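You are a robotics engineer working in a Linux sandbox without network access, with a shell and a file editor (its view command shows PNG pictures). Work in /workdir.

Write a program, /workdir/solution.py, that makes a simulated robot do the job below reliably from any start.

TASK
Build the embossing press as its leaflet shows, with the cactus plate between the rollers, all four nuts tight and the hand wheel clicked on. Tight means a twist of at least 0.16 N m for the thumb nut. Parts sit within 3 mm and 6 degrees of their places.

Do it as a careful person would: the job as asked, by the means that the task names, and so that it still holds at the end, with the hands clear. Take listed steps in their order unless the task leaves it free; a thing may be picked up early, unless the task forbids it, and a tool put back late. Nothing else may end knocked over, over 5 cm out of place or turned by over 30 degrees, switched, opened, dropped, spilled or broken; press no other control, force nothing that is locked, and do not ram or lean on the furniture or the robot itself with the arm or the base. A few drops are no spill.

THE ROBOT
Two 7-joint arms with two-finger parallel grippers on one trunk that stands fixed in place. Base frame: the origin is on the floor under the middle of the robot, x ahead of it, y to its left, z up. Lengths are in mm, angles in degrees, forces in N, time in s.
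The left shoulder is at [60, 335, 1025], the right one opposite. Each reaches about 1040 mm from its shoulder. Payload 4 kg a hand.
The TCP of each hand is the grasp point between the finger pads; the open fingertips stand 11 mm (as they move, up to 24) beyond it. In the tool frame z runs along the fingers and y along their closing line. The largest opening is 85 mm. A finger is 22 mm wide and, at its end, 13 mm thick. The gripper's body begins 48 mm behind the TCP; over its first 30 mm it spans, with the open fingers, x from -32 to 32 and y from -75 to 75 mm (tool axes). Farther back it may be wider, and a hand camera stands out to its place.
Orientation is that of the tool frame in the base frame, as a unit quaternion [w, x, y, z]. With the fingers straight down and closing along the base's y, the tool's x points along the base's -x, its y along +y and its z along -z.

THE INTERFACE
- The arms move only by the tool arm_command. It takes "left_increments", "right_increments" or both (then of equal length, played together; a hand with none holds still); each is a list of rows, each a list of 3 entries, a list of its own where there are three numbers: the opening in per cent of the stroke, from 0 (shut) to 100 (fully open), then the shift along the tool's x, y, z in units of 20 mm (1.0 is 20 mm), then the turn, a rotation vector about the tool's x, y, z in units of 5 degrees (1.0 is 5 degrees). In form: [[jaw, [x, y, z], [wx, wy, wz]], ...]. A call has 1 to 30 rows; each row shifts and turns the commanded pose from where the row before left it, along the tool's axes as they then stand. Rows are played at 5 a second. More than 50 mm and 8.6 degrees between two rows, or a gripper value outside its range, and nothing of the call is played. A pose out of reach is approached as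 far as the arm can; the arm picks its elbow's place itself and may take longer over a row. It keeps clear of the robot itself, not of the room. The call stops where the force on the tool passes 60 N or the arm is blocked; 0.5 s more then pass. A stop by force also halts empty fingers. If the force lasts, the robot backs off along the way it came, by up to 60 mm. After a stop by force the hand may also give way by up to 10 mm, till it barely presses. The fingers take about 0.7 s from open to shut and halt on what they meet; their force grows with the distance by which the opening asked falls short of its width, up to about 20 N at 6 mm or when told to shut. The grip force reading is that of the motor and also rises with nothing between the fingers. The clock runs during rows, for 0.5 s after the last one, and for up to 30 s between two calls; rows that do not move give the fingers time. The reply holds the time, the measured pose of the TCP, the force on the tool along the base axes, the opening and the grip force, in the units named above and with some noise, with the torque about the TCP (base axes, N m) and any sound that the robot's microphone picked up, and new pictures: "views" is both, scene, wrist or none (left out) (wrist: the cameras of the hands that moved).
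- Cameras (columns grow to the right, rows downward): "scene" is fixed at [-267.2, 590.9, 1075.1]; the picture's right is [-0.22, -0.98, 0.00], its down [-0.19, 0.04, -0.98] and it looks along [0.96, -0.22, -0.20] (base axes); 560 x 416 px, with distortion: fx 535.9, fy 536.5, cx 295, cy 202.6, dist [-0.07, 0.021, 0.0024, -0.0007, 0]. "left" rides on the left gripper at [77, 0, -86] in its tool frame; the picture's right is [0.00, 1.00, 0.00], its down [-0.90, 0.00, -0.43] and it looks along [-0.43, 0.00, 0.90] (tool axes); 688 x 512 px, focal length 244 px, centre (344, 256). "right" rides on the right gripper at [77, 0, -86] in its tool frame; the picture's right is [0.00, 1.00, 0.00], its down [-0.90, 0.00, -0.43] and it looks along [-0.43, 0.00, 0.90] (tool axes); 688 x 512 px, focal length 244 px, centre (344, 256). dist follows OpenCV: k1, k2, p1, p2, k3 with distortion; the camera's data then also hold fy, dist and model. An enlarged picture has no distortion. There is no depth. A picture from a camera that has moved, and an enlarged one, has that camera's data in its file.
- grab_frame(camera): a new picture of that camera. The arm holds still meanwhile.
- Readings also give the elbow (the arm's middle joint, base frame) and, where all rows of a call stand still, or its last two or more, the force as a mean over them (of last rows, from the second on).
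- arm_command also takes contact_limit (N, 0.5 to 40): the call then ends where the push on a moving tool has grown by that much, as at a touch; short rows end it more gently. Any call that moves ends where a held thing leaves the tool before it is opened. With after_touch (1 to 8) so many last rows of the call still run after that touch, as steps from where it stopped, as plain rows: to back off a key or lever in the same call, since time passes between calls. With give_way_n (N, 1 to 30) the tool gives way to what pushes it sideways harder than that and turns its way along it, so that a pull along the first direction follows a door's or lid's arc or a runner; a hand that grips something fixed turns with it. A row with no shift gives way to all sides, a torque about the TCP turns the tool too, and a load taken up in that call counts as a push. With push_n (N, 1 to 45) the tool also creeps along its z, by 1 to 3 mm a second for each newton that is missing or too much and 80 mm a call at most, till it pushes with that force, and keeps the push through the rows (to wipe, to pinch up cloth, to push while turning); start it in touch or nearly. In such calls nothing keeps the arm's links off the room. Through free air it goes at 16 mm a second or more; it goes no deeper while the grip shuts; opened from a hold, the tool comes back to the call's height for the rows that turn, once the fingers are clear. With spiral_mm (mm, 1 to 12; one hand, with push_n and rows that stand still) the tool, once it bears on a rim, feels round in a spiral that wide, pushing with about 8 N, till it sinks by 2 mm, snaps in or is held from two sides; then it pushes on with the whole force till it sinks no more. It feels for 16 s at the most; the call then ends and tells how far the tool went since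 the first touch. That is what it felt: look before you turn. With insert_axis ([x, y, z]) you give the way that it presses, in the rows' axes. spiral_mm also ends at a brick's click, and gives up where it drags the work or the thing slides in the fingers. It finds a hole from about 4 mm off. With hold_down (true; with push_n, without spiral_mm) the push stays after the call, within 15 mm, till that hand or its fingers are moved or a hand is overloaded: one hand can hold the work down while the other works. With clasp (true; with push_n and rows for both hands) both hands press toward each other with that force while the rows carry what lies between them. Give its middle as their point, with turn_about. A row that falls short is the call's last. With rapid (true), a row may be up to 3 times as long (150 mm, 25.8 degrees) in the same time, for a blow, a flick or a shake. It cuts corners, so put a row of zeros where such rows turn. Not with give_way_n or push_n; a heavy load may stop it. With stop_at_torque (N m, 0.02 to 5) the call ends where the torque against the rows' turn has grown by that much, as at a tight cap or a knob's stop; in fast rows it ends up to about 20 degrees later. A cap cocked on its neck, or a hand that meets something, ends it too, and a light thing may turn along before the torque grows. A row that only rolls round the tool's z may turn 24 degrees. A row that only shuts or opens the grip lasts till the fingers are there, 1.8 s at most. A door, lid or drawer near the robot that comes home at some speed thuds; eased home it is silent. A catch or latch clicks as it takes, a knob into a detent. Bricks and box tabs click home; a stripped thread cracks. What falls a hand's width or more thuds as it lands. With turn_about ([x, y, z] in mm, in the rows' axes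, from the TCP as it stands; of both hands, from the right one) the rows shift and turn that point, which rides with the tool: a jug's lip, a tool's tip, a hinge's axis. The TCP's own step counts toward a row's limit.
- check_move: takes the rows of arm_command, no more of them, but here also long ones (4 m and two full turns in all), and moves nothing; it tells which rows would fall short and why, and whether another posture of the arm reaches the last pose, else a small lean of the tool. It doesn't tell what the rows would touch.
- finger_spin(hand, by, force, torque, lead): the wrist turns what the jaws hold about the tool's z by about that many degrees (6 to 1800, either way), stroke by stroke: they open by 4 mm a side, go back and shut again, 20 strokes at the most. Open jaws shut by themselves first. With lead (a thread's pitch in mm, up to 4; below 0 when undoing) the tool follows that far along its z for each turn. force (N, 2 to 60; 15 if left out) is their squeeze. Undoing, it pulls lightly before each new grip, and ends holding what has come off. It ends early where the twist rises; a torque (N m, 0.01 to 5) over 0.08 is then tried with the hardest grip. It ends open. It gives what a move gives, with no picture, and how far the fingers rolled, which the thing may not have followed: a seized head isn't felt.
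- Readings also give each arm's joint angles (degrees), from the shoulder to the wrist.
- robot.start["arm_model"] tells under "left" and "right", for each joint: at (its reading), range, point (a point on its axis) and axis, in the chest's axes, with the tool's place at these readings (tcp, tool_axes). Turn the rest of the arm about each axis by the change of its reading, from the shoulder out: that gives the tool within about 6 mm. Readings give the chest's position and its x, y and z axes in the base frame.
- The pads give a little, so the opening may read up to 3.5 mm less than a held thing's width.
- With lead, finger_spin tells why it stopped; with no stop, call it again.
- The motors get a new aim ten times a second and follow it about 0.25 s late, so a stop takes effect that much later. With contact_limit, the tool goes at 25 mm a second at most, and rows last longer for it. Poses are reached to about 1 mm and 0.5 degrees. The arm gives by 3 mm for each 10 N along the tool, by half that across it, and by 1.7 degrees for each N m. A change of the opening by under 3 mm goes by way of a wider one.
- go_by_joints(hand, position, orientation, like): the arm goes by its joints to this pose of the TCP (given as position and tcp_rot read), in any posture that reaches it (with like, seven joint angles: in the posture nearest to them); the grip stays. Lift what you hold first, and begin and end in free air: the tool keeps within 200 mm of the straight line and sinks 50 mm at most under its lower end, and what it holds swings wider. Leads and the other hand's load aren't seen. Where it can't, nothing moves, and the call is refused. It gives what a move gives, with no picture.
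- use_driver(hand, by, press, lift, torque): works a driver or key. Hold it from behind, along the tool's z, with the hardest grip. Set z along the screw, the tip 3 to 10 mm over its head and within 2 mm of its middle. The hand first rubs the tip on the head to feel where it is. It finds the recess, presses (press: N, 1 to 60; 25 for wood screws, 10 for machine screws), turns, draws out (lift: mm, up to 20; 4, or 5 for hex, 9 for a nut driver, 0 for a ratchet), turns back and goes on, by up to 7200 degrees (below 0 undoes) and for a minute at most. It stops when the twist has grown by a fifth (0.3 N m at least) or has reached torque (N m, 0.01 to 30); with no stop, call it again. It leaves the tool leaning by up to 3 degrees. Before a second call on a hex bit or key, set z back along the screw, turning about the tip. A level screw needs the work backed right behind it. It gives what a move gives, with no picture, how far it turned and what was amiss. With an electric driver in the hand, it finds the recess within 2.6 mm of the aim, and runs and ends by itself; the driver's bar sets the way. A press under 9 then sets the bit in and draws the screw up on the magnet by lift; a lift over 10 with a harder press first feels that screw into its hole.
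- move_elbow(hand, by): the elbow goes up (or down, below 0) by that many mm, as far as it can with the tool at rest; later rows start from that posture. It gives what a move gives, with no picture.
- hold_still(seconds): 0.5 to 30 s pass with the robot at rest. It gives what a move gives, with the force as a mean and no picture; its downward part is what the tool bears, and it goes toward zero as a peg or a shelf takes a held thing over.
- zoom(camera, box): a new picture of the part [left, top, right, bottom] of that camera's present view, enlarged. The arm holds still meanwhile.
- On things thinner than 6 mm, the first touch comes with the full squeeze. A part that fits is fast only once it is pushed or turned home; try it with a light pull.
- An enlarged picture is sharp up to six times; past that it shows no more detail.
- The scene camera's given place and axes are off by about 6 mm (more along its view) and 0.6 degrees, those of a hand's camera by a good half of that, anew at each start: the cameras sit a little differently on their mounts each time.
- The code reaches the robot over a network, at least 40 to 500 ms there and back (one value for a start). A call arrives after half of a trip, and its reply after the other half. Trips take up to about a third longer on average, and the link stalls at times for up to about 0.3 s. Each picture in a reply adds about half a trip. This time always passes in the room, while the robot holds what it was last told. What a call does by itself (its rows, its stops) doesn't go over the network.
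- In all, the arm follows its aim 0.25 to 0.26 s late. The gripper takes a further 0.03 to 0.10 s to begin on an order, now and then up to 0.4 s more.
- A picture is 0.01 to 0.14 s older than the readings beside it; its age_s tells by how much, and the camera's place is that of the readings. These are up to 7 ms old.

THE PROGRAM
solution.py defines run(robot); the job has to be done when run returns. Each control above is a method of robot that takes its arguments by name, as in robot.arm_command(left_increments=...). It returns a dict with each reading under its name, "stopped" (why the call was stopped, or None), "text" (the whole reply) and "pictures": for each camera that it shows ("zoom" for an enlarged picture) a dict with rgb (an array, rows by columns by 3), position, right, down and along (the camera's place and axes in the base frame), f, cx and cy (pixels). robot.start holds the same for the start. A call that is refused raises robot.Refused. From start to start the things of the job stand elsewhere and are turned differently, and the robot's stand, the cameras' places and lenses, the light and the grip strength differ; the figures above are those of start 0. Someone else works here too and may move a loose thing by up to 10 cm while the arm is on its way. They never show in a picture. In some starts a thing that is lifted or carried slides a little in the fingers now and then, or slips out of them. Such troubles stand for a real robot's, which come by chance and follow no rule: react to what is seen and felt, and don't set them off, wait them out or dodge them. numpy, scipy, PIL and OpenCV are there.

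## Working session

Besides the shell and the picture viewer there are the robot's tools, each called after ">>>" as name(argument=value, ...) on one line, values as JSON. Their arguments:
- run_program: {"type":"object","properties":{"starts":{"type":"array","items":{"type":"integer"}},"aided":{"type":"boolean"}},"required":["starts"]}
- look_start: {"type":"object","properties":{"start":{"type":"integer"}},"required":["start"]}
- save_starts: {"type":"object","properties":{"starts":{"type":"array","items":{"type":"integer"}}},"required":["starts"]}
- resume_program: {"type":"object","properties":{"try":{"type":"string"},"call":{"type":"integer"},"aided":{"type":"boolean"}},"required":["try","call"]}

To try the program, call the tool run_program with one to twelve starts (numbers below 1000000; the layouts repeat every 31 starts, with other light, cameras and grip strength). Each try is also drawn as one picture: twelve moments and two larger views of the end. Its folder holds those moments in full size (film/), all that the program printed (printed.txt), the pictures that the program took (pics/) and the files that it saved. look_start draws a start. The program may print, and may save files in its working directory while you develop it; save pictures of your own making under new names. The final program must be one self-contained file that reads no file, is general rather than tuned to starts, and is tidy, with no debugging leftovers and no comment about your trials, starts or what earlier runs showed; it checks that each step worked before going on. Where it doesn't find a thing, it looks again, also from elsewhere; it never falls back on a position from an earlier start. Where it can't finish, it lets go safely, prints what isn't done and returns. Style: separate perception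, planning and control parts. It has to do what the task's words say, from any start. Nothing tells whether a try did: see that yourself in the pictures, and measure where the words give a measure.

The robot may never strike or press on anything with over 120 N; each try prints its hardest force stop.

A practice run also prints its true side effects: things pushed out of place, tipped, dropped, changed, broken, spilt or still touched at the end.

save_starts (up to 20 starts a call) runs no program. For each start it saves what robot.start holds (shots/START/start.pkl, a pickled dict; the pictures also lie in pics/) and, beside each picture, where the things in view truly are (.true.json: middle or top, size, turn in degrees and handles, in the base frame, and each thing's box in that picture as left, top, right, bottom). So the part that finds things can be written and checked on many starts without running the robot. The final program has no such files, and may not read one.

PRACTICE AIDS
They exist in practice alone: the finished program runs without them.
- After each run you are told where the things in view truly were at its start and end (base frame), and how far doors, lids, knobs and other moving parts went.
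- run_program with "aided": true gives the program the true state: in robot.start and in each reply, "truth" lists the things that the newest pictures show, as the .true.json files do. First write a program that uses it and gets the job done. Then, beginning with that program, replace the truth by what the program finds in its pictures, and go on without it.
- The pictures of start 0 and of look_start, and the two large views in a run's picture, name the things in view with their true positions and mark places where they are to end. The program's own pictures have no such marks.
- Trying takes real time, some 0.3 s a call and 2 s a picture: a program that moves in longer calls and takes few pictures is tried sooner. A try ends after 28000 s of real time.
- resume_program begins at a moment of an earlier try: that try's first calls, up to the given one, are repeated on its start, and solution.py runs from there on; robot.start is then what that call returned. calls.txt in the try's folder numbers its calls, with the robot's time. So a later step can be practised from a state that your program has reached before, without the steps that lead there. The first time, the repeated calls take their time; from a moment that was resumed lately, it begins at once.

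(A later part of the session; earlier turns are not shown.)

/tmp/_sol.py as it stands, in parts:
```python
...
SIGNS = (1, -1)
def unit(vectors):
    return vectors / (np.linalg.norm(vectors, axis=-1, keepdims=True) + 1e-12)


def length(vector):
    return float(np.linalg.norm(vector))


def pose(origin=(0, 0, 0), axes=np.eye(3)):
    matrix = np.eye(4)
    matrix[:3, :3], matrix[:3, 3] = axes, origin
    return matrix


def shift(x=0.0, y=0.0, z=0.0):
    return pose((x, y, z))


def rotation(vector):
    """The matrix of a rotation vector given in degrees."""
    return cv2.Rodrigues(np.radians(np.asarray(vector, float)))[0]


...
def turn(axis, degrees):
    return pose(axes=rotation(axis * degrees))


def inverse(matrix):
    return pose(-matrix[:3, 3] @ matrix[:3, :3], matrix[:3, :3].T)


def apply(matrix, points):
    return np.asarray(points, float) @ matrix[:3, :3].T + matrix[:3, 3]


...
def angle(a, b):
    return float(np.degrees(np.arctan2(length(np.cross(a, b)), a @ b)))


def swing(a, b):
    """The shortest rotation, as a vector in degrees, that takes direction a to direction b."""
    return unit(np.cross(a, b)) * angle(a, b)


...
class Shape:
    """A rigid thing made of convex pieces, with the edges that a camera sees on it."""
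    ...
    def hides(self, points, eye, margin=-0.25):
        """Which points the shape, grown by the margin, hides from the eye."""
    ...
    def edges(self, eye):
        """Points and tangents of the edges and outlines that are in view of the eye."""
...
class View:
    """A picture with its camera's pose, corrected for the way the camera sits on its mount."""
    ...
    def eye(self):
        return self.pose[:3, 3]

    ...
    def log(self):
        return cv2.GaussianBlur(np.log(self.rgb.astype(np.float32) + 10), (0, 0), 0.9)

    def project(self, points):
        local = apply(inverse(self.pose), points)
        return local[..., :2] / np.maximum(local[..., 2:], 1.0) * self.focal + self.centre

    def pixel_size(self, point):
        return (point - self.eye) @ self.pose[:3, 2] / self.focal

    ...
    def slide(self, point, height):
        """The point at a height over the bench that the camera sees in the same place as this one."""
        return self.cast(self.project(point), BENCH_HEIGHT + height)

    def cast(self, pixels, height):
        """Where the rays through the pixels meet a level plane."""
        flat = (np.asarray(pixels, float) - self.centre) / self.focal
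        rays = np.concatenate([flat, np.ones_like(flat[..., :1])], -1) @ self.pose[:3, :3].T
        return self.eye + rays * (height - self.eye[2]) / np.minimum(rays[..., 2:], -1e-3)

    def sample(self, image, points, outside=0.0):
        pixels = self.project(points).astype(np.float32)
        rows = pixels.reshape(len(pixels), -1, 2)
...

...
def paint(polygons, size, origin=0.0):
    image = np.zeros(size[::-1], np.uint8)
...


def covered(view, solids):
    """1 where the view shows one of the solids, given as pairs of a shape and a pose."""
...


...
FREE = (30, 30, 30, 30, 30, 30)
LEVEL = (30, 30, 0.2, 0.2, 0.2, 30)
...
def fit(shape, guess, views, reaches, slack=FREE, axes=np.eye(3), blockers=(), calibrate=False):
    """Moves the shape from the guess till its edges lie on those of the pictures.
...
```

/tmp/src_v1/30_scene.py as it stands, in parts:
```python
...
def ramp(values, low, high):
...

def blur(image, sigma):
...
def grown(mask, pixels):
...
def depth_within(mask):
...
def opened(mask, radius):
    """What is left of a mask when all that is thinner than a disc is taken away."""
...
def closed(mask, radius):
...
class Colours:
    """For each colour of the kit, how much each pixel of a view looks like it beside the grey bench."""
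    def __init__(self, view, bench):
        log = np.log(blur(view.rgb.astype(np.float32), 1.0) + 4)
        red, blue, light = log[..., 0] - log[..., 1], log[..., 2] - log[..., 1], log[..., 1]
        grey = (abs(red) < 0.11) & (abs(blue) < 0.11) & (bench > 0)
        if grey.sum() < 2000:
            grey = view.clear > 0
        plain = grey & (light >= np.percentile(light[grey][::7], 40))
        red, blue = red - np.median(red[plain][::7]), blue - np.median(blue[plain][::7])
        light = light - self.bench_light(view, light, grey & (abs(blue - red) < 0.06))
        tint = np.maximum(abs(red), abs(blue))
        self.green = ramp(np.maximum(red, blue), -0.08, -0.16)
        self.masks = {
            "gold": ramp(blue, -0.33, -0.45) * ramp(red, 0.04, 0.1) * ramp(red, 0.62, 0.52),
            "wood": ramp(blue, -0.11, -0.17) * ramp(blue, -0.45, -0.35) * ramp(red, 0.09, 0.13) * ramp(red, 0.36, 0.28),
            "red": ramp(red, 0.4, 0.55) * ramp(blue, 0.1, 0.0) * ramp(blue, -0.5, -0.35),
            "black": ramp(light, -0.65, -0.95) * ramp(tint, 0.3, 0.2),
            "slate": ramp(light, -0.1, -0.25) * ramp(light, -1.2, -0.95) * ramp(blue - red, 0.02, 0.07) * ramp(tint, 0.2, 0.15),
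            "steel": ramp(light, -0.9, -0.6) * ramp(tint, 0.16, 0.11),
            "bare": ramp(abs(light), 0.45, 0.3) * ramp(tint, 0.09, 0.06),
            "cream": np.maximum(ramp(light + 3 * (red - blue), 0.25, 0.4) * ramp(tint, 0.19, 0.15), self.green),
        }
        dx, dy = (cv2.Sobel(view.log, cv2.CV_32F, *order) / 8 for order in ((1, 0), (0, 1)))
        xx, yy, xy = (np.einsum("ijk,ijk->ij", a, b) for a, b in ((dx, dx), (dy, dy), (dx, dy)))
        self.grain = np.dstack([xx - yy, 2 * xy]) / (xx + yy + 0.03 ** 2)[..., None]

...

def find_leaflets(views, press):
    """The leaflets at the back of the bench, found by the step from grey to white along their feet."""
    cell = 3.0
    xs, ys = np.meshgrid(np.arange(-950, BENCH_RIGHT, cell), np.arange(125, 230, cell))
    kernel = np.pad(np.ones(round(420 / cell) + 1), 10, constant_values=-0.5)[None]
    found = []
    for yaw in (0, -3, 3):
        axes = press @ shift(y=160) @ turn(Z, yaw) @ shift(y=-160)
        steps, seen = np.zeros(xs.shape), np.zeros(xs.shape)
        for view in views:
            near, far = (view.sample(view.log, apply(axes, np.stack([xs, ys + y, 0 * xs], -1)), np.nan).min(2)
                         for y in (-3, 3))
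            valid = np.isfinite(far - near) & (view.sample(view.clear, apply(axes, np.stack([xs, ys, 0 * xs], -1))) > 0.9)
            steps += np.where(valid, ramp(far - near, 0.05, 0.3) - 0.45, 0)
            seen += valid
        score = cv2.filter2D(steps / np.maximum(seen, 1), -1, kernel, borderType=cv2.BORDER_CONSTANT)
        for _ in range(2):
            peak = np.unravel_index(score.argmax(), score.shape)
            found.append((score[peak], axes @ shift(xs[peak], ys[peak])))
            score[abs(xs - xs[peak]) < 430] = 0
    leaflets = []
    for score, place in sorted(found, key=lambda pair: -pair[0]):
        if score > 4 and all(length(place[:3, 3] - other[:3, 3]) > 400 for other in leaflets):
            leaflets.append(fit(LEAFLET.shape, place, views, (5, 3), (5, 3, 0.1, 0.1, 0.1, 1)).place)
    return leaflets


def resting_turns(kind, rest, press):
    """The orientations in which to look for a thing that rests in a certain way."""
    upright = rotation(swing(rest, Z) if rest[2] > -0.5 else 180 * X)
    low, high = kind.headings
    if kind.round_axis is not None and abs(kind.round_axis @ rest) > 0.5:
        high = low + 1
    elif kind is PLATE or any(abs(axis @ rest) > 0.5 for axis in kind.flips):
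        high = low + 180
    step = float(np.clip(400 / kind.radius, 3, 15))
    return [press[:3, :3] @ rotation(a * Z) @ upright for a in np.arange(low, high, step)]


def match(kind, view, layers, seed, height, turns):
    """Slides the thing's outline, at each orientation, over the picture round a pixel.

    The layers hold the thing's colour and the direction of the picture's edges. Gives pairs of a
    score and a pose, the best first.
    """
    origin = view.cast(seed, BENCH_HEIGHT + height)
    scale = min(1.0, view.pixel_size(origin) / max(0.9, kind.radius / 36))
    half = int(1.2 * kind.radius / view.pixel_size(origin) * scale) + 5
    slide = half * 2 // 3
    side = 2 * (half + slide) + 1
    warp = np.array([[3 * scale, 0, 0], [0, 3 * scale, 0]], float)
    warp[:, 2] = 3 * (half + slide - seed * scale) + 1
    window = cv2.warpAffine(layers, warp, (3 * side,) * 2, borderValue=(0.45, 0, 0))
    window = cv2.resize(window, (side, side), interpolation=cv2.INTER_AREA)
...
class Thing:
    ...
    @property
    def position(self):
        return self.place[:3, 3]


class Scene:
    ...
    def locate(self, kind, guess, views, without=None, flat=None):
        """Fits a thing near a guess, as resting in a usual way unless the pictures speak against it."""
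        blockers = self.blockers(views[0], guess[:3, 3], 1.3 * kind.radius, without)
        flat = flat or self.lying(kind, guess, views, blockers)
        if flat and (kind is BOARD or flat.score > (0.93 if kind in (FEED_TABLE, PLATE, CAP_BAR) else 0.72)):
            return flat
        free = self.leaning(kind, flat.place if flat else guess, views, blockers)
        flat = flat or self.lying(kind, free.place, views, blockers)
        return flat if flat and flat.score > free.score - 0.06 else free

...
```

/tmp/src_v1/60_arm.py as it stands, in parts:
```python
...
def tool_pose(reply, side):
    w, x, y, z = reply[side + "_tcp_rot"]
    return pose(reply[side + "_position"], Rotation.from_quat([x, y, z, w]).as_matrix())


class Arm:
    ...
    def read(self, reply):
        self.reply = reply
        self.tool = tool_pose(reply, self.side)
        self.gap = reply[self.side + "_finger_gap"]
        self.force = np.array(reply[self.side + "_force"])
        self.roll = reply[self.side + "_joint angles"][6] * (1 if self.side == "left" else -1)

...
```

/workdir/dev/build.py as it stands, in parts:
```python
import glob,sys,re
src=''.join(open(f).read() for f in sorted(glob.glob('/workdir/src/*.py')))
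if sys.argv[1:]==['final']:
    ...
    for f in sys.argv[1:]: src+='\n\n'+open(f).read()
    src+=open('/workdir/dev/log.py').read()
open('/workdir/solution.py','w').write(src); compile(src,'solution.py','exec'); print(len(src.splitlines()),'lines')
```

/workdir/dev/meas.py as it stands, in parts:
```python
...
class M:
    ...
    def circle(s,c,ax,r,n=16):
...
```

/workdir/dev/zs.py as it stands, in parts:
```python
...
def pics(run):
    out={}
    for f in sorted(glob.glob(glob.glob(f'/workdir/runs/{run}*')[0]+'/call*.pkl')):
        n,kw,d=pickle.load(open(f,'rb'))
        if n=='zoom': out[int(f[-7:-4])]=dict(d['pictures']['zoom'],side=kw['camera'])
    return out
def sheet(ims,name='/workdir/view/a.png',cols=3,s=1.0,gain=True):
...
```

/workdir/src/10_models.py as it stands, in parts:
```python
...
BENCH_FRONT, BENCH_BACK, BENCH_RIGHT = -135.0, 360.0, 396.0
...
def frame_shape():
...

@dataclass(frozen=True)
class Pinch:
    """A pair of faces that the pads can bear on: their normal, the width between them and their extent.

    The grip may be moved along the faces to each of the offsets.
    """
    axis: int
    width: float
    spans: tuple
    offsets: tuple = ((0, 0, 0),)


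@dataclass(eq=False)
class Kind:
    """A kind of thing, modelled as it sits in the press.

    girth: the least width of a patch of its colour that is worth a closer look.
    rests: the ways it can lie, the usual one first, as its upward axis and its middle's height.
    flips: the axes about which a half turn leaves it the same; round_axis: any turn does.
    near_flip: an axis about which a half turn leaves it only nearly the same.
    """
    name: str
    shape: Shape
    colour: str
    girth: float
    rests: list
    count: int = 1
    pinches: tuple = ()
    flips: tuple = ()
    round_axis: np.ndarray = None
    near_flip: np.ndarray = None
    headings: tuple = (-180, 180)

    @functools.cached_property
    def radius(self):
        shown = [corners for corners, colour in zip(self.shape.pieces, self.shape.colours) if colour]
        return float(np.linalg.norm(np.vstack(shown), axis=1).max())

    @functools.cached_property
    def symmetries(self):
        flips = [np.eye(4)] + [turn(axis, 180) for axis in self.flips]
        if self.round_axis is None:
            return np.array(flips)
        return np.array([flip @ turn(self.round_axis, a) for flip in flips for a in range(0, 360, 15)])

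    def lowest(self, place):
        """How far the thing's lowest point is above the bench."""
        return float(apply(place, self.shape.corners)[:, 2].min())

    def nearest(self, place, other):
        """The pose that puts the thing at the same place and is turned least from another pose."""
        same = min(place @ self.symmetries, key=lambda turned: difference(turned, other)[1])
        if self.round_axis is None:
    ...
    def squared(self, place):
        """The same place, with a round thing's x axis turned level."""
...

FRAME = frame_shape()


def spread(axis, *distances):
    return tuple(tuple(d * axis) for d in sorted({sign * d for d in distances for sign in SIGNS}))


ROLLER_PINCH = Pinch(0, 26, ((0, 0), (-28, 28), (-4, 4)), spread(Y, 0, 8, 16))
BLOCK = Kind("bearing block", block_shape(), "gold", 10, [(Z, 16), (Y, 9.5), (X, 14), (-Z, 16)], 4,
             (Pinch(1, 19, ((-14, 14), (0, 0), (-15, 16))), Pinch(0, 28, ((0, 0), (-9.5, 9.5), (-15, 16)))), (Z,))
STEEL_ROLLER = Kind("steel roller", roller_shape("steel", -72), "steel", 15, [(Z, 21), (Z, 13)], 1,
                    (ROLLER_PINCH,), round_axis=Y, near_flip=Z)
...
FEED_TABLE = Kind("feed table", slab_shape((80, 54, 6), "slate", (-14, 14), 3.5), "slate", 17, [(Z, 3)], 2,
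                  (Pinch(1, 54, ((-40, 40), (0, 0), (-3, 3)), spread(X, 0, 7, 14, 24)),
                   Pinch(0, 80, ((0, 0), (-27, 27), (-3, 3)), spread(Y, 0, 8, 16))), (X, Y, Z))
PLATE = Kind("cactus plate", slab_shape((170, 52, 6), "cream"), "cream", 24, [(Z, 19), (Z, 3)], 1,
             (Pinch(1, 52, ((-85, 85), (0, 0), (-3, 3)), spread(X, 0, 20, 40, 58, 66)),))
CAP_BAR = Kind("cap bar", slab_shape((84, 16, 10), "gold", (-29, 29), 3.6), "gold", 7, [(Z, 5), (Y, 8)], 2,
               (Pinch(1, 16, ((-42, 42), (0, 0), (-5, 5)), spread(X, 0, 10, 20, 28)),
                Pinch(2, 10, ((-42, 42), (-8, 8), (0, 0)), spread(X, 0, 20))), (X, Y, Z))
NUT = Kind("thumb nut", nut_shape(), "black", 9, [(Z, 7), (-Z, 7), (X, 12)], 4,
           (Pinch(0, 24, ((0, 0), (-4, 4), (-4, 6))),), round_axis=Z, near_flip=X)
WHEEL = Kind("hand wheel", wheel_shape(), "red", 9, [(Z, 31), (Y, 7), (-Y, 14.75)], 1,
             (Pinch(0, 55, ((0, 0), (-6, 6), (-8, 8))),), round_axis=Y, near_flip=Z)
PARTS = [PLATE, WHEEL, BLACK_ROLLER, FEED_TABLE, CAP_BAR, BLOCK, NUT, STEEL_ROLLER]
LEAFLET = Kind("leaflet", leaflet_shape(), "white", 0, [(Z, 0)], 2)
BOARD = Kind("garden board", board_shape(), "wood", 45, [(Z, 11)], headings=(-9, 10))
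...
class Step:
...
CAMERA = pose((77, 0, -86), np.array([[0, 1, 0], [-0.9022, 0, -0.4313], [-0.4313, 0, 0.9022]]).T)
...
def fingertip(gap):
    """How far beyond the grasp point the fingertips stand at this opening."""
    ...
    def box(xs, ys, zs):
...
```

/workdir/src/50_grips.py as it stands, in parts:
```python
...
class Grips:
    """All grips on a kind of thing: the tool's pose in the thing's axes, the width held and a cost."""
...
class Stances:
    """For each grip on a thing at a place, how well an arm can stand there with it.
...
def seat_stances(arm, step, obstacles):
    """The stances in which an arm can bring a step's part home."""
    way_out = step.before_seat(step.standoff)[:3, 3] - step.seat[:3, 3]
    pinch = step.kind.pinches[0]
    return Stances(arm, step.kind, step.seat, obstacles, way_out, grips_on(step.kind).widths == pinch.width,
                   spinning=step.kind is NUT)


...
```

```bash
cd /workdir; python3 - <<'E'
def sub(f,pairs):
    s=open(f).read()
    for a,b in pairs:
        assert a in s,(f,a)
        s=s.replace(a,b)
    open(f,'w').write(s)
s=open('src/50_grips.py').read()
a=s.index('@functools.cache\ndef grips_on'); b=s.index('@dataclass\nclass Stance:')
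s=s[:a]+'''def approaches(kind, pinch):
    """Yields the distinct ways to come at a pair of faces, as the tool's axes at a point between them."""
    axis, met = np.eye(3)[pinch.axis], set()
    half_turns = [same for same in kind.symmetries if np.allclose(same @ same, np.eye(4))
                  and np.allclose(abs(same), np.eye(4))]
    for degrees, sign, offset in itertools.product(np.arange(0, 360, 7.5), SIGNS, pinch.offsets):
        fingers = rotation(degrees * axis) @ np.roll(axis, 1)
        way = pose(offset, np.array([np.cross(sign * axis, fingers), sign * axis, fingers]).T)
        key = min(tuple((same @ way).round(3).flat) for same in half_turns)
        if key not in met:
            met.add(key)
            yield way


@functools.cache
def grips_on(kind):
    """A grip costs more the less of the faces the pads cover and the farther they are from the middle."""
    found = []
    for pinch in kind.pinches:
        face = np.array(list(itertools.product(*[np.arange(low + 0.5, high) if high > low else [0.0]
                                                 for low, high in pinch.spans])))
        ample = min(len(face), 22 * min(high - low for low, high in pinch.spans if high > low), 330)
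        for way in approaches(kind, pinch):
            across, _, along = apply(inverse(way), face).T
            body = apply(inverse(way), kind.shape.cloud)
            deepest = body[abs(body[:, 0]) < 34, 2].min() + fingertip(pinch.width) + 44
            for bite in np.arange(pinch.least_bite, min(deepest, 12.5)):
                pad = (abs(across) < 11) & (along < bite) & (along > bite - 36)
                if pad.sum() >= 16:
                    cost = (12 * max(0, np.log(ample / pad.sum())) + 0.5 * abs(face[pad].mean(0) @ way[:3, 0])
                            + 0.05 * abs(bite - 5) + 15 * (pinch is not kind.pinches[0]))
                    found.append((way @ shift(z=bite - fingertip(pinch.width)), pinch.width, cost))
    return Grips(*(np.array(column) for column in zip(*found)))


'''+s[b:]
s=s.replace('''    pinch = step.kind.pinches[0]
    return Stances(arm, step.kind, step.seat, obstacles, way_out, grips_on(step.kind).widths == pinch.width,
                   spinning=step.kind is NUT)
''','''    grips, spinning = grips_on(step.kind), step.kind is NUT
    allowed = grips.widths == step.kind.pinches[0].width
    if spinning:
        allowed &= abs(grips.tools[:, :2, 3]).max(1) < 0.1
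    return Stances(arm, step.kind, step.seat, obstacles, way_out, allowed, spinning)
''')
open('src/50_grips.py','w').write(s)
sub('src/10_models.py',[
('''    The grip may be moved along the faces to each of the offsets.
''','''    The grip may be moved along the faces to each of the offsets. The bite is how far the fingertips
    reach past the point that they aim at.
'''),
('''    offsets: tuple = ((0, 0, 0),)
''','''    offsets: tuple = ((0, 0, 0),)
    least_bite: float = -8.0
'''),
('spread(Y, 0, 8, 16))\nBLOCK','spread(Y, 0, 8, 16), 4)\nBLOCK'),
('(Pinch(0, 24, ((0, 0), (-4, 4), (-4, 6))),)','(Pinch(0, 24, ((0, 0), (-4, 4), (-4, 6)), spread(Y, 0, 4, 8)),)'),
('(Pinch(0, 55, ((0, 0), (-6, 6), (-8, 8))),)','(Pinch(0, 55, ((0, 0), (-6, 6), (-8, 8)), least_bite=7),)'),
])

s=open('src/30_scene.py').read()
a=s.index('@dataclass(eq=False)\nclass Thing')
head=s[:a]
for x,y in [('def find_leaflets(views, press):','def find_leaflets(views):'),('axes = press @ shift(y=160)','axes = shift(y=160)'),
 ('def resting_turns(kind, rest, press):','def resting_turns(kind, rest):'),('press[:3, :3] @ rotation(a * Z)','rotation(a * Z)'),('BENCH_HEIGHT + height','height'),
 ('"black": ramp(light, -0.65, -0.95)','"black": ramp(light, -0.75, -1.05)')]:
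    assert x in head,x
    head=head.replace(x,y)
open('src/30_scene.py','w').write(head+'''@dataclass(eq=False)
class Thing:
    """A thing at a place. The score tells how well the pictures bear it out, and pixel how sharp they were."""
    kind: Kind
    place: np.ndarray
    score: float = 1.0
    pixel: float = 0.0

    @property
    def position(self):
        return self.place[:3, 3]

    @property
    def cloud(self):
        return apply(self.place, self.kind.shape.cloud)

    def lies_on(self, other):
        """Whether a part of this thing is right above the other."""
        local = apply(inverse(other.place), self.cloud)
        below = apply(inverse(other.place), other.position - 1e4 * Z)
        return other.kind.shape.hides(local, below, margin=-1.0).sum() > 5 and self.position[2] > other.position[2]


class Scene:
    """The press with the parts seated in it, the things found lying about, and a plan of the bench top."""

    PASSABLE, GOOD = 0.5, 0.72
    CELL = 3.0

    def __init__(self):
        self.seated = []
        self.things = []
        xs, ys = np.meshgrid(np.arange(-490, BENCH_RIGHT, self.CELL), np.arange(BENCH_FRONT, BENCH_BACK, self.CELL))
        self.cells = np.stack([xs, ys, 0 * xs], -1)
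        self.bare = np.zeros(xs.shape, bool)
        self.wood = np.zeros(xs.shape, bool)

    def all(self, kind):
        return [thing for thing in self.things if thing.kind is kind]

    def solids(self, without=()):
        return [(FRAME, np.eye(4))] + [(thing.kind.shape, thing.place) for thing in self.seated + self.things
                                       if thing not in without]

    def clouds(self, without=()):
        """Points on all that stands on the bench. Where tall things haven't been found yet, they fill the room."""
        clouds = [apply(place, shape.cloud) for shape, place in self.solids(without)]
        clouds += [self.cells[self.wood] + height * Z for height in (3, 11)]
        leaflets = [leaflet.position[0] for leaflet in self.all(LEAFLET)]
        unknown = [(UNKNOWN_LEFT, self.all(BOARD)), (UNKNOWN_BACK_LEFT, min(leaflets, default=0) < -400),
                   (UNKNOWN_BACK, max(leaflets, default=-400) > -400)]
        return clouds + [shape.cloud for shape, found in unknown if not found]

    def hidden(self, points, eye, without=()):
        """The share of the points that things hide from an eye."""
        hidden = np.zeros(len(points), bool)
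        for shape, place in self.solids(without):
            if shape in (FRAME, LEAFLET.shape, BOARD.shape):
                hidden |= shape.hides(apply(inverse(place), points), apply(inverse(place), eye))
        return hidden.mean()

    def free_spots(self, radius, without=()):
        """Well-spaced points of bare bench with so much room round them, each with the room that it has."""
        free = np.pad(self.bare & ~self.wood, 1)
        for shape, place in self.solids(without):
            outline = cv2.convexHull(((apply(place, shape.corners) - self.cells[0, 0])[:, :2] / self.CELL + 1).astype(np.float32))
            free &= paint([outline[:, 0]], free.shape[::-1]) == 0
        room = depth_within(free)[1:-1, 1:-1] * self.CELL
        spots = []
        while room.max() > radius:
            peak = np.unravel_index(room.argmax(), room.shape)
            spots.append((self.cells[peak], room[peak]))
            room[np.linalg.norm(self.cells - self.cells[peak], axis=2) < 30] = 0
        return spots

    def blockers(self, views, point, radius):
        """The solids that may hide something round a point."""
        def in_the_way(view, corners):
            pixels, reach = view.project(corners) - view.project(point), radius / view.pixel_size(point)
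            return (pixels.max(0) > -reach).all() and (pixels.min(0) < reach).all()

        return [(shape, place) for shape, place in self.solids()
                if any(in_the_way(view, apply(place, shape.corners)) for view in views)]

    def bench_pixels(self, view):
        """The pixels that show the bench top or what lies on it."""
        pixels = np.stack(np.meshgrid(*[np.arange(0, n, 4) + 1.5 for n in view.size]), -1)
        x, y, _ = np.moveaxis(view.cast(pixels, 0), 2, 0)
        on_top = (x > self.cells[0, 0, 0]) & (x < BENCH_RIGHT) & (y > BENCH_FRONT + 3) & (y < BENCH_BACK)
        mask = cv2.resize(on_top.astype(np.float32), tuple(view.size), interpolation=cv2.INTER_NEAREST) * view.clear
        return mask * (1 - covered(view, [(LEAFLET.shape, leaflet.place) for leaflet in self.all(LEAFLET)]))

    def colours(self, view):
        if view.colours is None:
            view.colours = Colours(view, self.bench_pixels(view))
        return view.colours

    def fill(self, kind, place, view, blockers):
        """How much of the thing's outline has its colour, and what share of it the view can show."""
        polygons = view.outline(kind.shape, place, kind.colour)
        low, high = np.vstack(polygons).min(0), np.vstack(polygons).max(0)
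        stride = (high - low).max() / 24 + 1e-6
        rows, columns = np.nonzero(paint([(polygon - low) / stride for polygon in polygons], (25, 25)))
        points = view.cast(low + stride * np.stack([columns, rows], 1), place[2, 3])
        colour = view.sample(self.colours(view).masks[kind.colour], points)
        shown = view.sample(view.clear, points) > 0.9
        for shape, other in blockers:
            local = inverse(other)
            shown &= (colour > 0.5) | ~shape.hides(apply(local, points), apply(local, view.eye), margin=0.5)
        return float(colour[shown].sum() / (shown.sum() + 1e-6)), float(shown.mean())

    def rated(self, kind, guess, views, reaches, slack, blockers):
        result = fit(kind.shape, guess, views, reaches, slack, blockers=blockers)
        fills, shown = np.array([self.fill(kind, result.place, view, blockers) for view in views]).T
        fill = fills @ shown / (shown.sum() + 1e-6)
        score = result.support * min(1.0, fill / 0.75) * min(1.0, 0.5 + shown.max())
        return Thing(kind, result.place, score * (kind.lowest(result.place) > -2.5), views[0].pixel_size(result.place[:3, 3]))

    def lying(self, kind, guess, views, blockers):
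        """Fits a thing that rests in one of its usual ways, if the guess is near one."""
        for (up, height), same in itertools.product(kind.rests, kind.symmetries):
            axis = (guess @ same)[:3, :3] @ up
            if angle(axis, Z) < 9 and abs(guess[2, 3] - height) < 4:
                start = pose(views[0].slide(guess[:3, 3], height), rotation(swing(axis, Z)) @ guess[:3, :3])
                return self.rated(kind, start, views, (max(3, kind.radius / 10), 2, 1), LEVEL, blockers)
        return None

    def leaning(self, kind, guess, views, blockers):
        """Fits a thing at any height and tilt near the guess."""
        reaches = (max(4, kind.radius / 9), 3, 1.5, 1)
        best = self.rated(kind, guess, views, reaches, FREE, blockers)
        axes = [unit(axis * [1, 1, 0]) for axis in kind.squared(guess)[:3, :3].T if abs(axis[2]) < 0.6]
        angles = {PLATE: (15, 32), NUT: (25, 50), WHEEL: (15, 28)}.get(kind, (14,))
        for lean in [0 * Z] + [sign * a * axis for a in angles for axis in axes for sign in SIGNS]:
            if best.score > 0.88:
                break
            start = pose(guess[:3, 3], rotation(lean) @ guess[:3, :3])
            height = start[2, 3] - kind.lowest(start) + (0 if lean.any() else 12) + 3.5 * (kind is WHEEL)
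            start[:3, 3] = views[0].slide(start[:3, 3], height)
            best = max(best, self.rated(kind, start, views, reaches, FREE, blockers), key=lambda thing: thing.score)
        return best

    def locate(self, kind, guess, views, flat=None):
        """Fits a thing near a guess, as resting in a usual way unless the pictures speak against it."""
        blockers = self.blockers(views, guess[:3, 3], 1.3 * kind.radius)
        best = flat = flat or self.lying(kind, guess, views, blockers)
        if not flat or kind is not BOARD and flat.score < (0.93 if kind in (FEED_TABLE, PLATE, CAP_BAR) else 0.8):
            free = self.leaning(kind, flat.place if flat else guess, views, blockers)
            flat = flat or self.lying(kind, free.place, views, blockers)
            best = flat if flat and flat.score > free.score - (0.05 if len(views) > 1 else 0.12) else free
        if kind.near_flip is not None:
            slack = LEVEL if best is flat else FREE
            flipped = self.rated(kind, kind.squared(best.place) @ turn(kind.near_flip, 180), views, (3, 2, 1), slack, blockers)
            best = flipped if flipped.score > best.score + 0.1 * (kind is NUT) * np.sign(best.place[2, 2]) else best
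        return best

    def seeds(self, kind, view, anywhere):
        """Yields pixels near which an unknown thing of the kind may lie, with the layers for matching."""
        colours, pixel = self.colours(view), view.bench_pixel
        bench, tried = self.bench_pixels(view), np.zeros(view.size[::-1], np.uint8)
        known = None
        for _ in range(12):
            if known != len(self.things):
                known = len(self.things)
                alike = [(thing.kind.shape, thing.place) for thing in self.things + self.seated
                         if kind.colour in thing.kind.shape.colours or thing.kind is BOARD and kind is not FEED_TABLE]
                free = bench * (1 - grown(covered(view, alike), 1.5 / pixel))
                colour = colours.masks[kind.colour] * free
                patches = colour > 0.5
                if kind is STEEL_ROLLER and anywhere:
                    patches &= closed(patches & (np.linalg.norm(colours.grain, axis=2) > 0.4), 16 / pixel)
                elif kind is STEEL_ROLLER:
                    patches &= closed(colours.masks["wood"] > 0.5, 20 / pixel)
                patches = opened(closed(patches, (20 if kind is BOARD else 3) / pixel), kind.girth / 2 / pixel)
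                if not patches.any():
                    return
                weight = cv2.blur(cv2.blur(patches.astype(np.float32), (round(kind.radius / pixel),) * 2), (9, 9)) * patches
                unknown = np.maximum(covered(view, self.solids()), 1 - view.clear) * (colour < 0.5)
                layers = np.dstack([colour + 0.45 * unknown, colours.grain * free[..., None]])
            _, strength, _, seed = cv2.minMaxLoc(weight * (1 - tried))
            if strength < 0.15:
                return
            cv2.circle(tried, seed, round(0.9 * kind.radius / pixel), 1, -1)
            yield np.array(seed, float), layers

    def search(self, kind, views, anywhere=False):
        """Adds the things of a kind that the first view shows and that aren't known yet."""
        for seed, layers in self.seeds(kind, views[0], anywhere):
            best = None
            for up, height in kind.rests:
                found = match(kind, views[0], layers, seed, height, resting_turns(kind, up))
                blockers = self.blockers(views, found[0][1][:3, 3], 1.3 * kind.radius)
                for score, guess in found[:2]:
                    if score > max(0.65, found[0][0] - 0.04):
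                        thing = self.lying(kind, guess, views, blockers)
                        best = thing if best is None or thing.score > best.score + 0.05 else best
                note("   seed", kind.name, seed, round(found[0][0], 2), best and round(best.score, 2))
                if found[0][0] < 0.45 or best and best.score > self.GOOD:
                    break
            if best and best.score > 0.25:
                self.add(self.locate(kind, best.place, views, best))

    def add(self, new):
        """Enters a thing unless a better-founded one of its colour takes its room; worse ones are dropped."""
        rivals = [thing for thing in self.things if thing.kind.colour == new.kind.colour
                  and length(thing.position - new.position) < 0.9 * min(thing.kind.radius, new.kind.radius)]
        if new.score > self.PASSABLE and all(thing.score < new.score for thing in rivals):
            note("   new", new.kind.name, show(new.place), round(new.score, 2))
            self.things = [thing for thing in self.things if thing not in rivals] + [new]

    def review(self, thing, views):
        """Corrects a known thing by new views that show it well enough. A doubtful one is taken off the list
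        and given back, so that a search may find something better there."""
        self.things.remove(thing)
        blockers = self.blockers(views, thing.position, 1.3 * thing.kind.radius)
        fills, shown = np.array([self.fill(thing.kind, thing.place, view, blockers) for view in views]).T
        sharper = views[0].pixel_size(thing.position) < 1.3 * thing.pixel
        if shown.min() > 0.6 and (sharper or fills.max() < 0.6 or thing.score < self.GOOD):
            again = self.locate(thing.kind, thing.place, views) if fills.max() > 0.3 else Thing(thing.kind, thing.place, 0.0)
            note("   review", thing.kind.name, show(again.place), round(thing.score, 2), round(again.score, 2), fills)
            if len(views) > 1 or again.score > thing.score - 0.1 or again.score < 0.8 * self.PASSABLE:
                thing.place, thing.score, thing.pixel = again.place, again.score, again.pixel
            if thing.score < self.GOOD:
                return thing
        self.things.append(thing)
        return None

    def chart(self, views):
        """Enters in the plan where the views show bare bench and where a wooden holder."""
        wood, through = np.zeros((2, *self.wood.shape), bool)
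        for view in views:
            masks = self.colours(view).masks
            bench = self.bench_pixels(view) * (1 - grown(covered(view, self.solids()), 2 / view.bench_pixel))
            seen = {name: opened(masks[name] * bench > 0.5, 2.5 / view.bench_pixel).astype(np.float32)
                    for name in ("bare", "wood")}
            self.bare |= view.sample(seen["bare"], self.cells) > 0.5
            wood |= view.sample(seen["wood"], self.cells + 8 * Z) > 0.5
            through |= view.sample(seen["bare"], self.cells + 5 * Z) > 0.5
        self.wood = (self.wood | wood) & ~through

    def update(self, views, kinds=PARTS, anywhere=False):
        """Checks the known things against new views, drops those that have gone, and adds new ones."""
        for kind in kinds:
            doubtful = [self.review(thing, views) for thing in self.all(kind)]
            room = kind.count - sum(thing.kind is kind for thing in self.seated)
            if sum(thing.score > self.GOOD for thing in self.all(kind)) < room:
                self.search(kind, views, anywhere)
            for thing in filter(None, doubtful):
                self.add(thing)
            surplus = sorted(self.all(kind), key=lambda thing: -thing.score)[room:]
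            self.things = [thing for thing in self.things if thing not in surplus]
        self.chart(views)

    def plate_is_reversed(self, place, views):
        """Whether the cacti's tops point to the plate's -y: their crowns are broader than their feet."""
        u, v = np.meshgrid(np.arange(-82, 83.0), np.arange(-22, 23.0))
        points = apply(place, np.stack([u, v, 0 * u + 3], -1))
        return sum((view.sample(self.colours(view).green, points) * CACTUS_CUE(u, v)).sum() for view in views) < 0
''')
sub('src/10_models.py',[('''FRAME = frame_shape()
''','''FRAME = frame_shape()
UNKNOWN_LEFT = Shape(15.0).box((-600, -340), (-100, 110), (0, 135), None, edges=False)
UNKNOWN_BACK_LEFT = Shape(15.0).box((-900, -400), (130, BENCH_BACK), (0, 265), None, edges=False)
UNKNOWN_BACK = Shape(15.0).box((-400, BENCH_RIGHT), (130, BENCH_BACK), (0, 265), None, edges=False)
''')])
E
cat > dev/lib.py <<'E'
import glob,sys,pickle,json,os,time
_src=''.join(open(f).read() for f in sorted(glob.glob('/workdir/src/*.py')))
open('/tmp/_sol.py','w').write(_src)
exec(compile(_src,'/tmp/_sol.py','exec'))
sys.path.insert(0,'/workdir/dev')
from zs import sheet
np.set_printoptions(precision=2,suppress=True,linewidth=170)
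def qpose(d,s):
    q=d[s+'_tcp_rot']; return pose(d[s+'_position'],Rotation.from_quat([*q[1:],q[0]]).as_matrix())
def given(p): return pose(p['position'],Rotation.from_matrix(np.array([p[k] for k in ('right','down','along')]).T).as_matrix())
def bright(rgb):
    im=rgb.astype(np.float32); return np.ascontiguousarray((255*np.clip(im/np.percentile(im,99.5),0,1)**.8).astype(np.uint8))
def draw(view,items,im=None,hand=False,col=(255,0,255),r=12):
    im=bright(view.rgb) if im is None else im
    for shape,place in items:
        P,_=shape.edges(apply(inverse(place),view.eye))
        for u in view.project(apply(place,P)):
            if abs(u).max()<3000: cv2.circle(im,tuple(np.round(u*16).astype(int).tolist()),r,col,-1,cv2.LINE_AA,4)
    if hand:
        c,_=cv2.findContours((view.clear<.5).astype(np.uint8),cv2.RETR_LIST,cv2.CHAIN_APPROX_NONE); cv2.drawContours(im,c,-1,(0,255,0),1)
    return im
def show(T): return np.r_[T[:3,3],Rotation.from_matrix(T[:3,:3]).as_euler('ZYX',degrees=True)].round(2)
def truth(s):
    th={}
    for c in ['scene','left','right']:
        for t in json.load(open(f'/workdir/shots/{s%31}/pics/000_{c}.true.json'))['things']:
            th[(t['name'],tuple(t.get('centre',t.get('top',[]))))]=t
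    return th
def note(*a): pass
def rdir(run): return sorted(glob.glob(f'/workdir/runs/{run}' if '_' in str(run) else f'/workdir/runs/*_start{run}'))[-1]
def calls(run):
    out={}
    for f in sorted(glob.glob(rdir(run)+'/call*.pkl')):
        n,kw,d=pickle.load(open(f,'rb'))
        for p in (d.get('pictures') or {}).values():
            if p['rgb'].ndim<3: p['rgb']=cv2.imdecode(p['rgb'],1)
        out[int(f.split('call')[-1][:-4])]=(n,kw,d)
    return out
def old_views(run,F,mounts={}):
    out={}
    for i,(n,kw,d) in calls(run).items():
        if 'left_position' in d: last=d
        if n in('zoom','grab_frame') and kw['camera']!='scene':
            s=kw['camera']; p=list(d['pictures'].values())[0]; m=mounts.get(s,np.eye(4)); out[i]=View(p,inverse(F)@given(p)@m,CAMERA@m,last[s+'_finger_gap'])
    return out
def views(run):
    out={}
    for f in sorted(glob.glob(rdir(run)+'/view*.pkl')):
        p,cam,mount,gap,items=pickle.load(open(f,'rb')); p['rgb']=cv2.imdecode(p['rgb'],1); v=View(p,cam,mount,gap)
        K={k.name:k for k in PARTS+[LEAFLET,BOARD]}; v.items=[(K[n],P) for n,P in items]; out[int(f.split('view')[-1][:-4])]=v
    return out
E
cat > dev/evalscene.py <<'E'
import sys; sys.path.insert(0,'/workdir/dev')
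import lib
from lib import *
D=pickle.load(open('/workdir/dev/cal12.pkl','rb'))
args=sys.argv[1:]; verbose='-v' in args; args=[a for a in args if a!='-v']
if verbose: lib.note=print
ims=[]
for s in map(int,args):
    side,m,F,rec=D[s]; V=old_views(f'012_start{s}',F,{side:m}); sc=Scene(); t=time.time()
    sc.things+=[Thing(LEAFLET,p) for p in find_leaflets([V[rec[k]] for k in range(5)])]
    for k in (3,4): sc.update([V[rec[k]]],[BOARD])
    for k in range(5):
        if verbose: print('view',k)
        sc.update([V[rec[k]]])
    T={(n,tuple(apply(inverse(F),c))):t for (n,c),t in truth(s).items()}; out=[]; used=set()
    for th in sc.things:
        p=show(th.place); key=th.kind.name.split()[-1]
        c=[(length(np.array(c)-th.position),n,c) for (n,c) in T if th.kind.name.split()[-1] in n and (key!='roller' or th.kind.name==n) and (key!='block' or ('wheel' in n)==('wheel' in th.kind.name))]
        tilt=angle(th.place[:3,2],Z); e=min(c) if c else (99,None,None)
        if e[0]<20:
            used.add(e[1:]); q=th.position+(th.place[:3,1]*(-9.5 if th.kind is STEEL_ROLLER else 3.75 if th.kind is WHEEL else 0)); d=q-e[2]; tt=T[e[1:]].get('tilt',0)
            if th.kind.round_axis is Y: tt=tilt
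            bad=length(d)>4.5 or min(abs(tilt-tt),abs(180-tilt-tt) if th.kind in (FEED_TABLE,CAP_BAR) else 99)>5 or th.score<.6
            if bad and th.kind in PARTS or verbose: out.append(f'{th.kind.name} {th.score:.2f} d{d.round().astype(int).tolist()} tilt {tilt:.0f}/{tt:.0f}')
        elif th.kind in PARTS: out.append(f'EXTRA {th.kind.name} {th.score:.2f} {p.round().astype(int).tolist()}')
    out+=[f'MISSING {n} {np.round(c).astype(int).tolist()}' for (n,c) in T if (n,c) not in used and any(k in n for k in('bearing','l roller','k roller','feed','embossing plate','cap bar','nut','hand wheel'))]
    print(s,f'{time.time()-t:.0f}s','; '.join(out))
    ims+=[(f'{s}/{k}',draw(V[rec[k]],[(t.kind.shape,t.place) for t in sc.things],r=16)) for k in range(5)]
    ims.append(('plan',np.dstack([sc.wood*255,sc.bare*160,sc.bare*160]).astype(np.uint8)[::-1]))
    pickle.dump((F,side,[(t.kind.name,t.place,t.score,t.pixel) for t in sc.things],sc.bare,sc.wood),open(f'/tmp/scene{s}.pkl','wb'))
sheet(ims[:12],cols=3 if len(ims)==6 else 4,s=.9 if len(ims)==6 else .7,gain=False)
E
mv src/60_arm.py /tmp/; export OMP_NUM_THREADS=1 OPENBLAS_NUM_THREADS=1; (python3 dev/evalscene.py 0 1 3 4 8 11 > /tmp/e1.txt 2>&1 &) ; python3 dev/evalscene.py 17 18 23 28 29 30 > /tmp/e2.txt 2>&1; sleep 15; cat /tmp/e1.txt /tmp/e2.txt
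```

```text
17 23s EXTRA hand wheel 0.70 [294, 126, 55, 14, 0, -2]; feed table 0.80 d[-2, -2, -7] tilt 0/8; MISSING red hand wheel [293, 131, 31]
18 35s feed table 0.82 d[1, -1, -6] tilt 0/7
23 30s hand wheel 0.77 d[-2, 2, 9] tilt 15/15; feed table 0.78 d[-2, 1, -6] tilt 0/7
28 18s feed table 0.86 d[2, 1, 2] tilt 4/13; MISSING red hand wheel [250, 109, 31]
29 24s cactus plate 0.76 d[5, 2, -13] tilt 1/33; cap bar 0.83 d[2, 3, 11] tilt 5/0; EXTRA thumb nut 0.77 [3, -50, 75, 84, -82, 7]; MISSING thumb nut [-326, 108, 5]
30 26s hand wheel 0.74 d[1, 0, 11] tilt 15/15; MISSING steel roller [-198, -57, 21]; MISSING yellow cap bar [-326, 289, 3]
```

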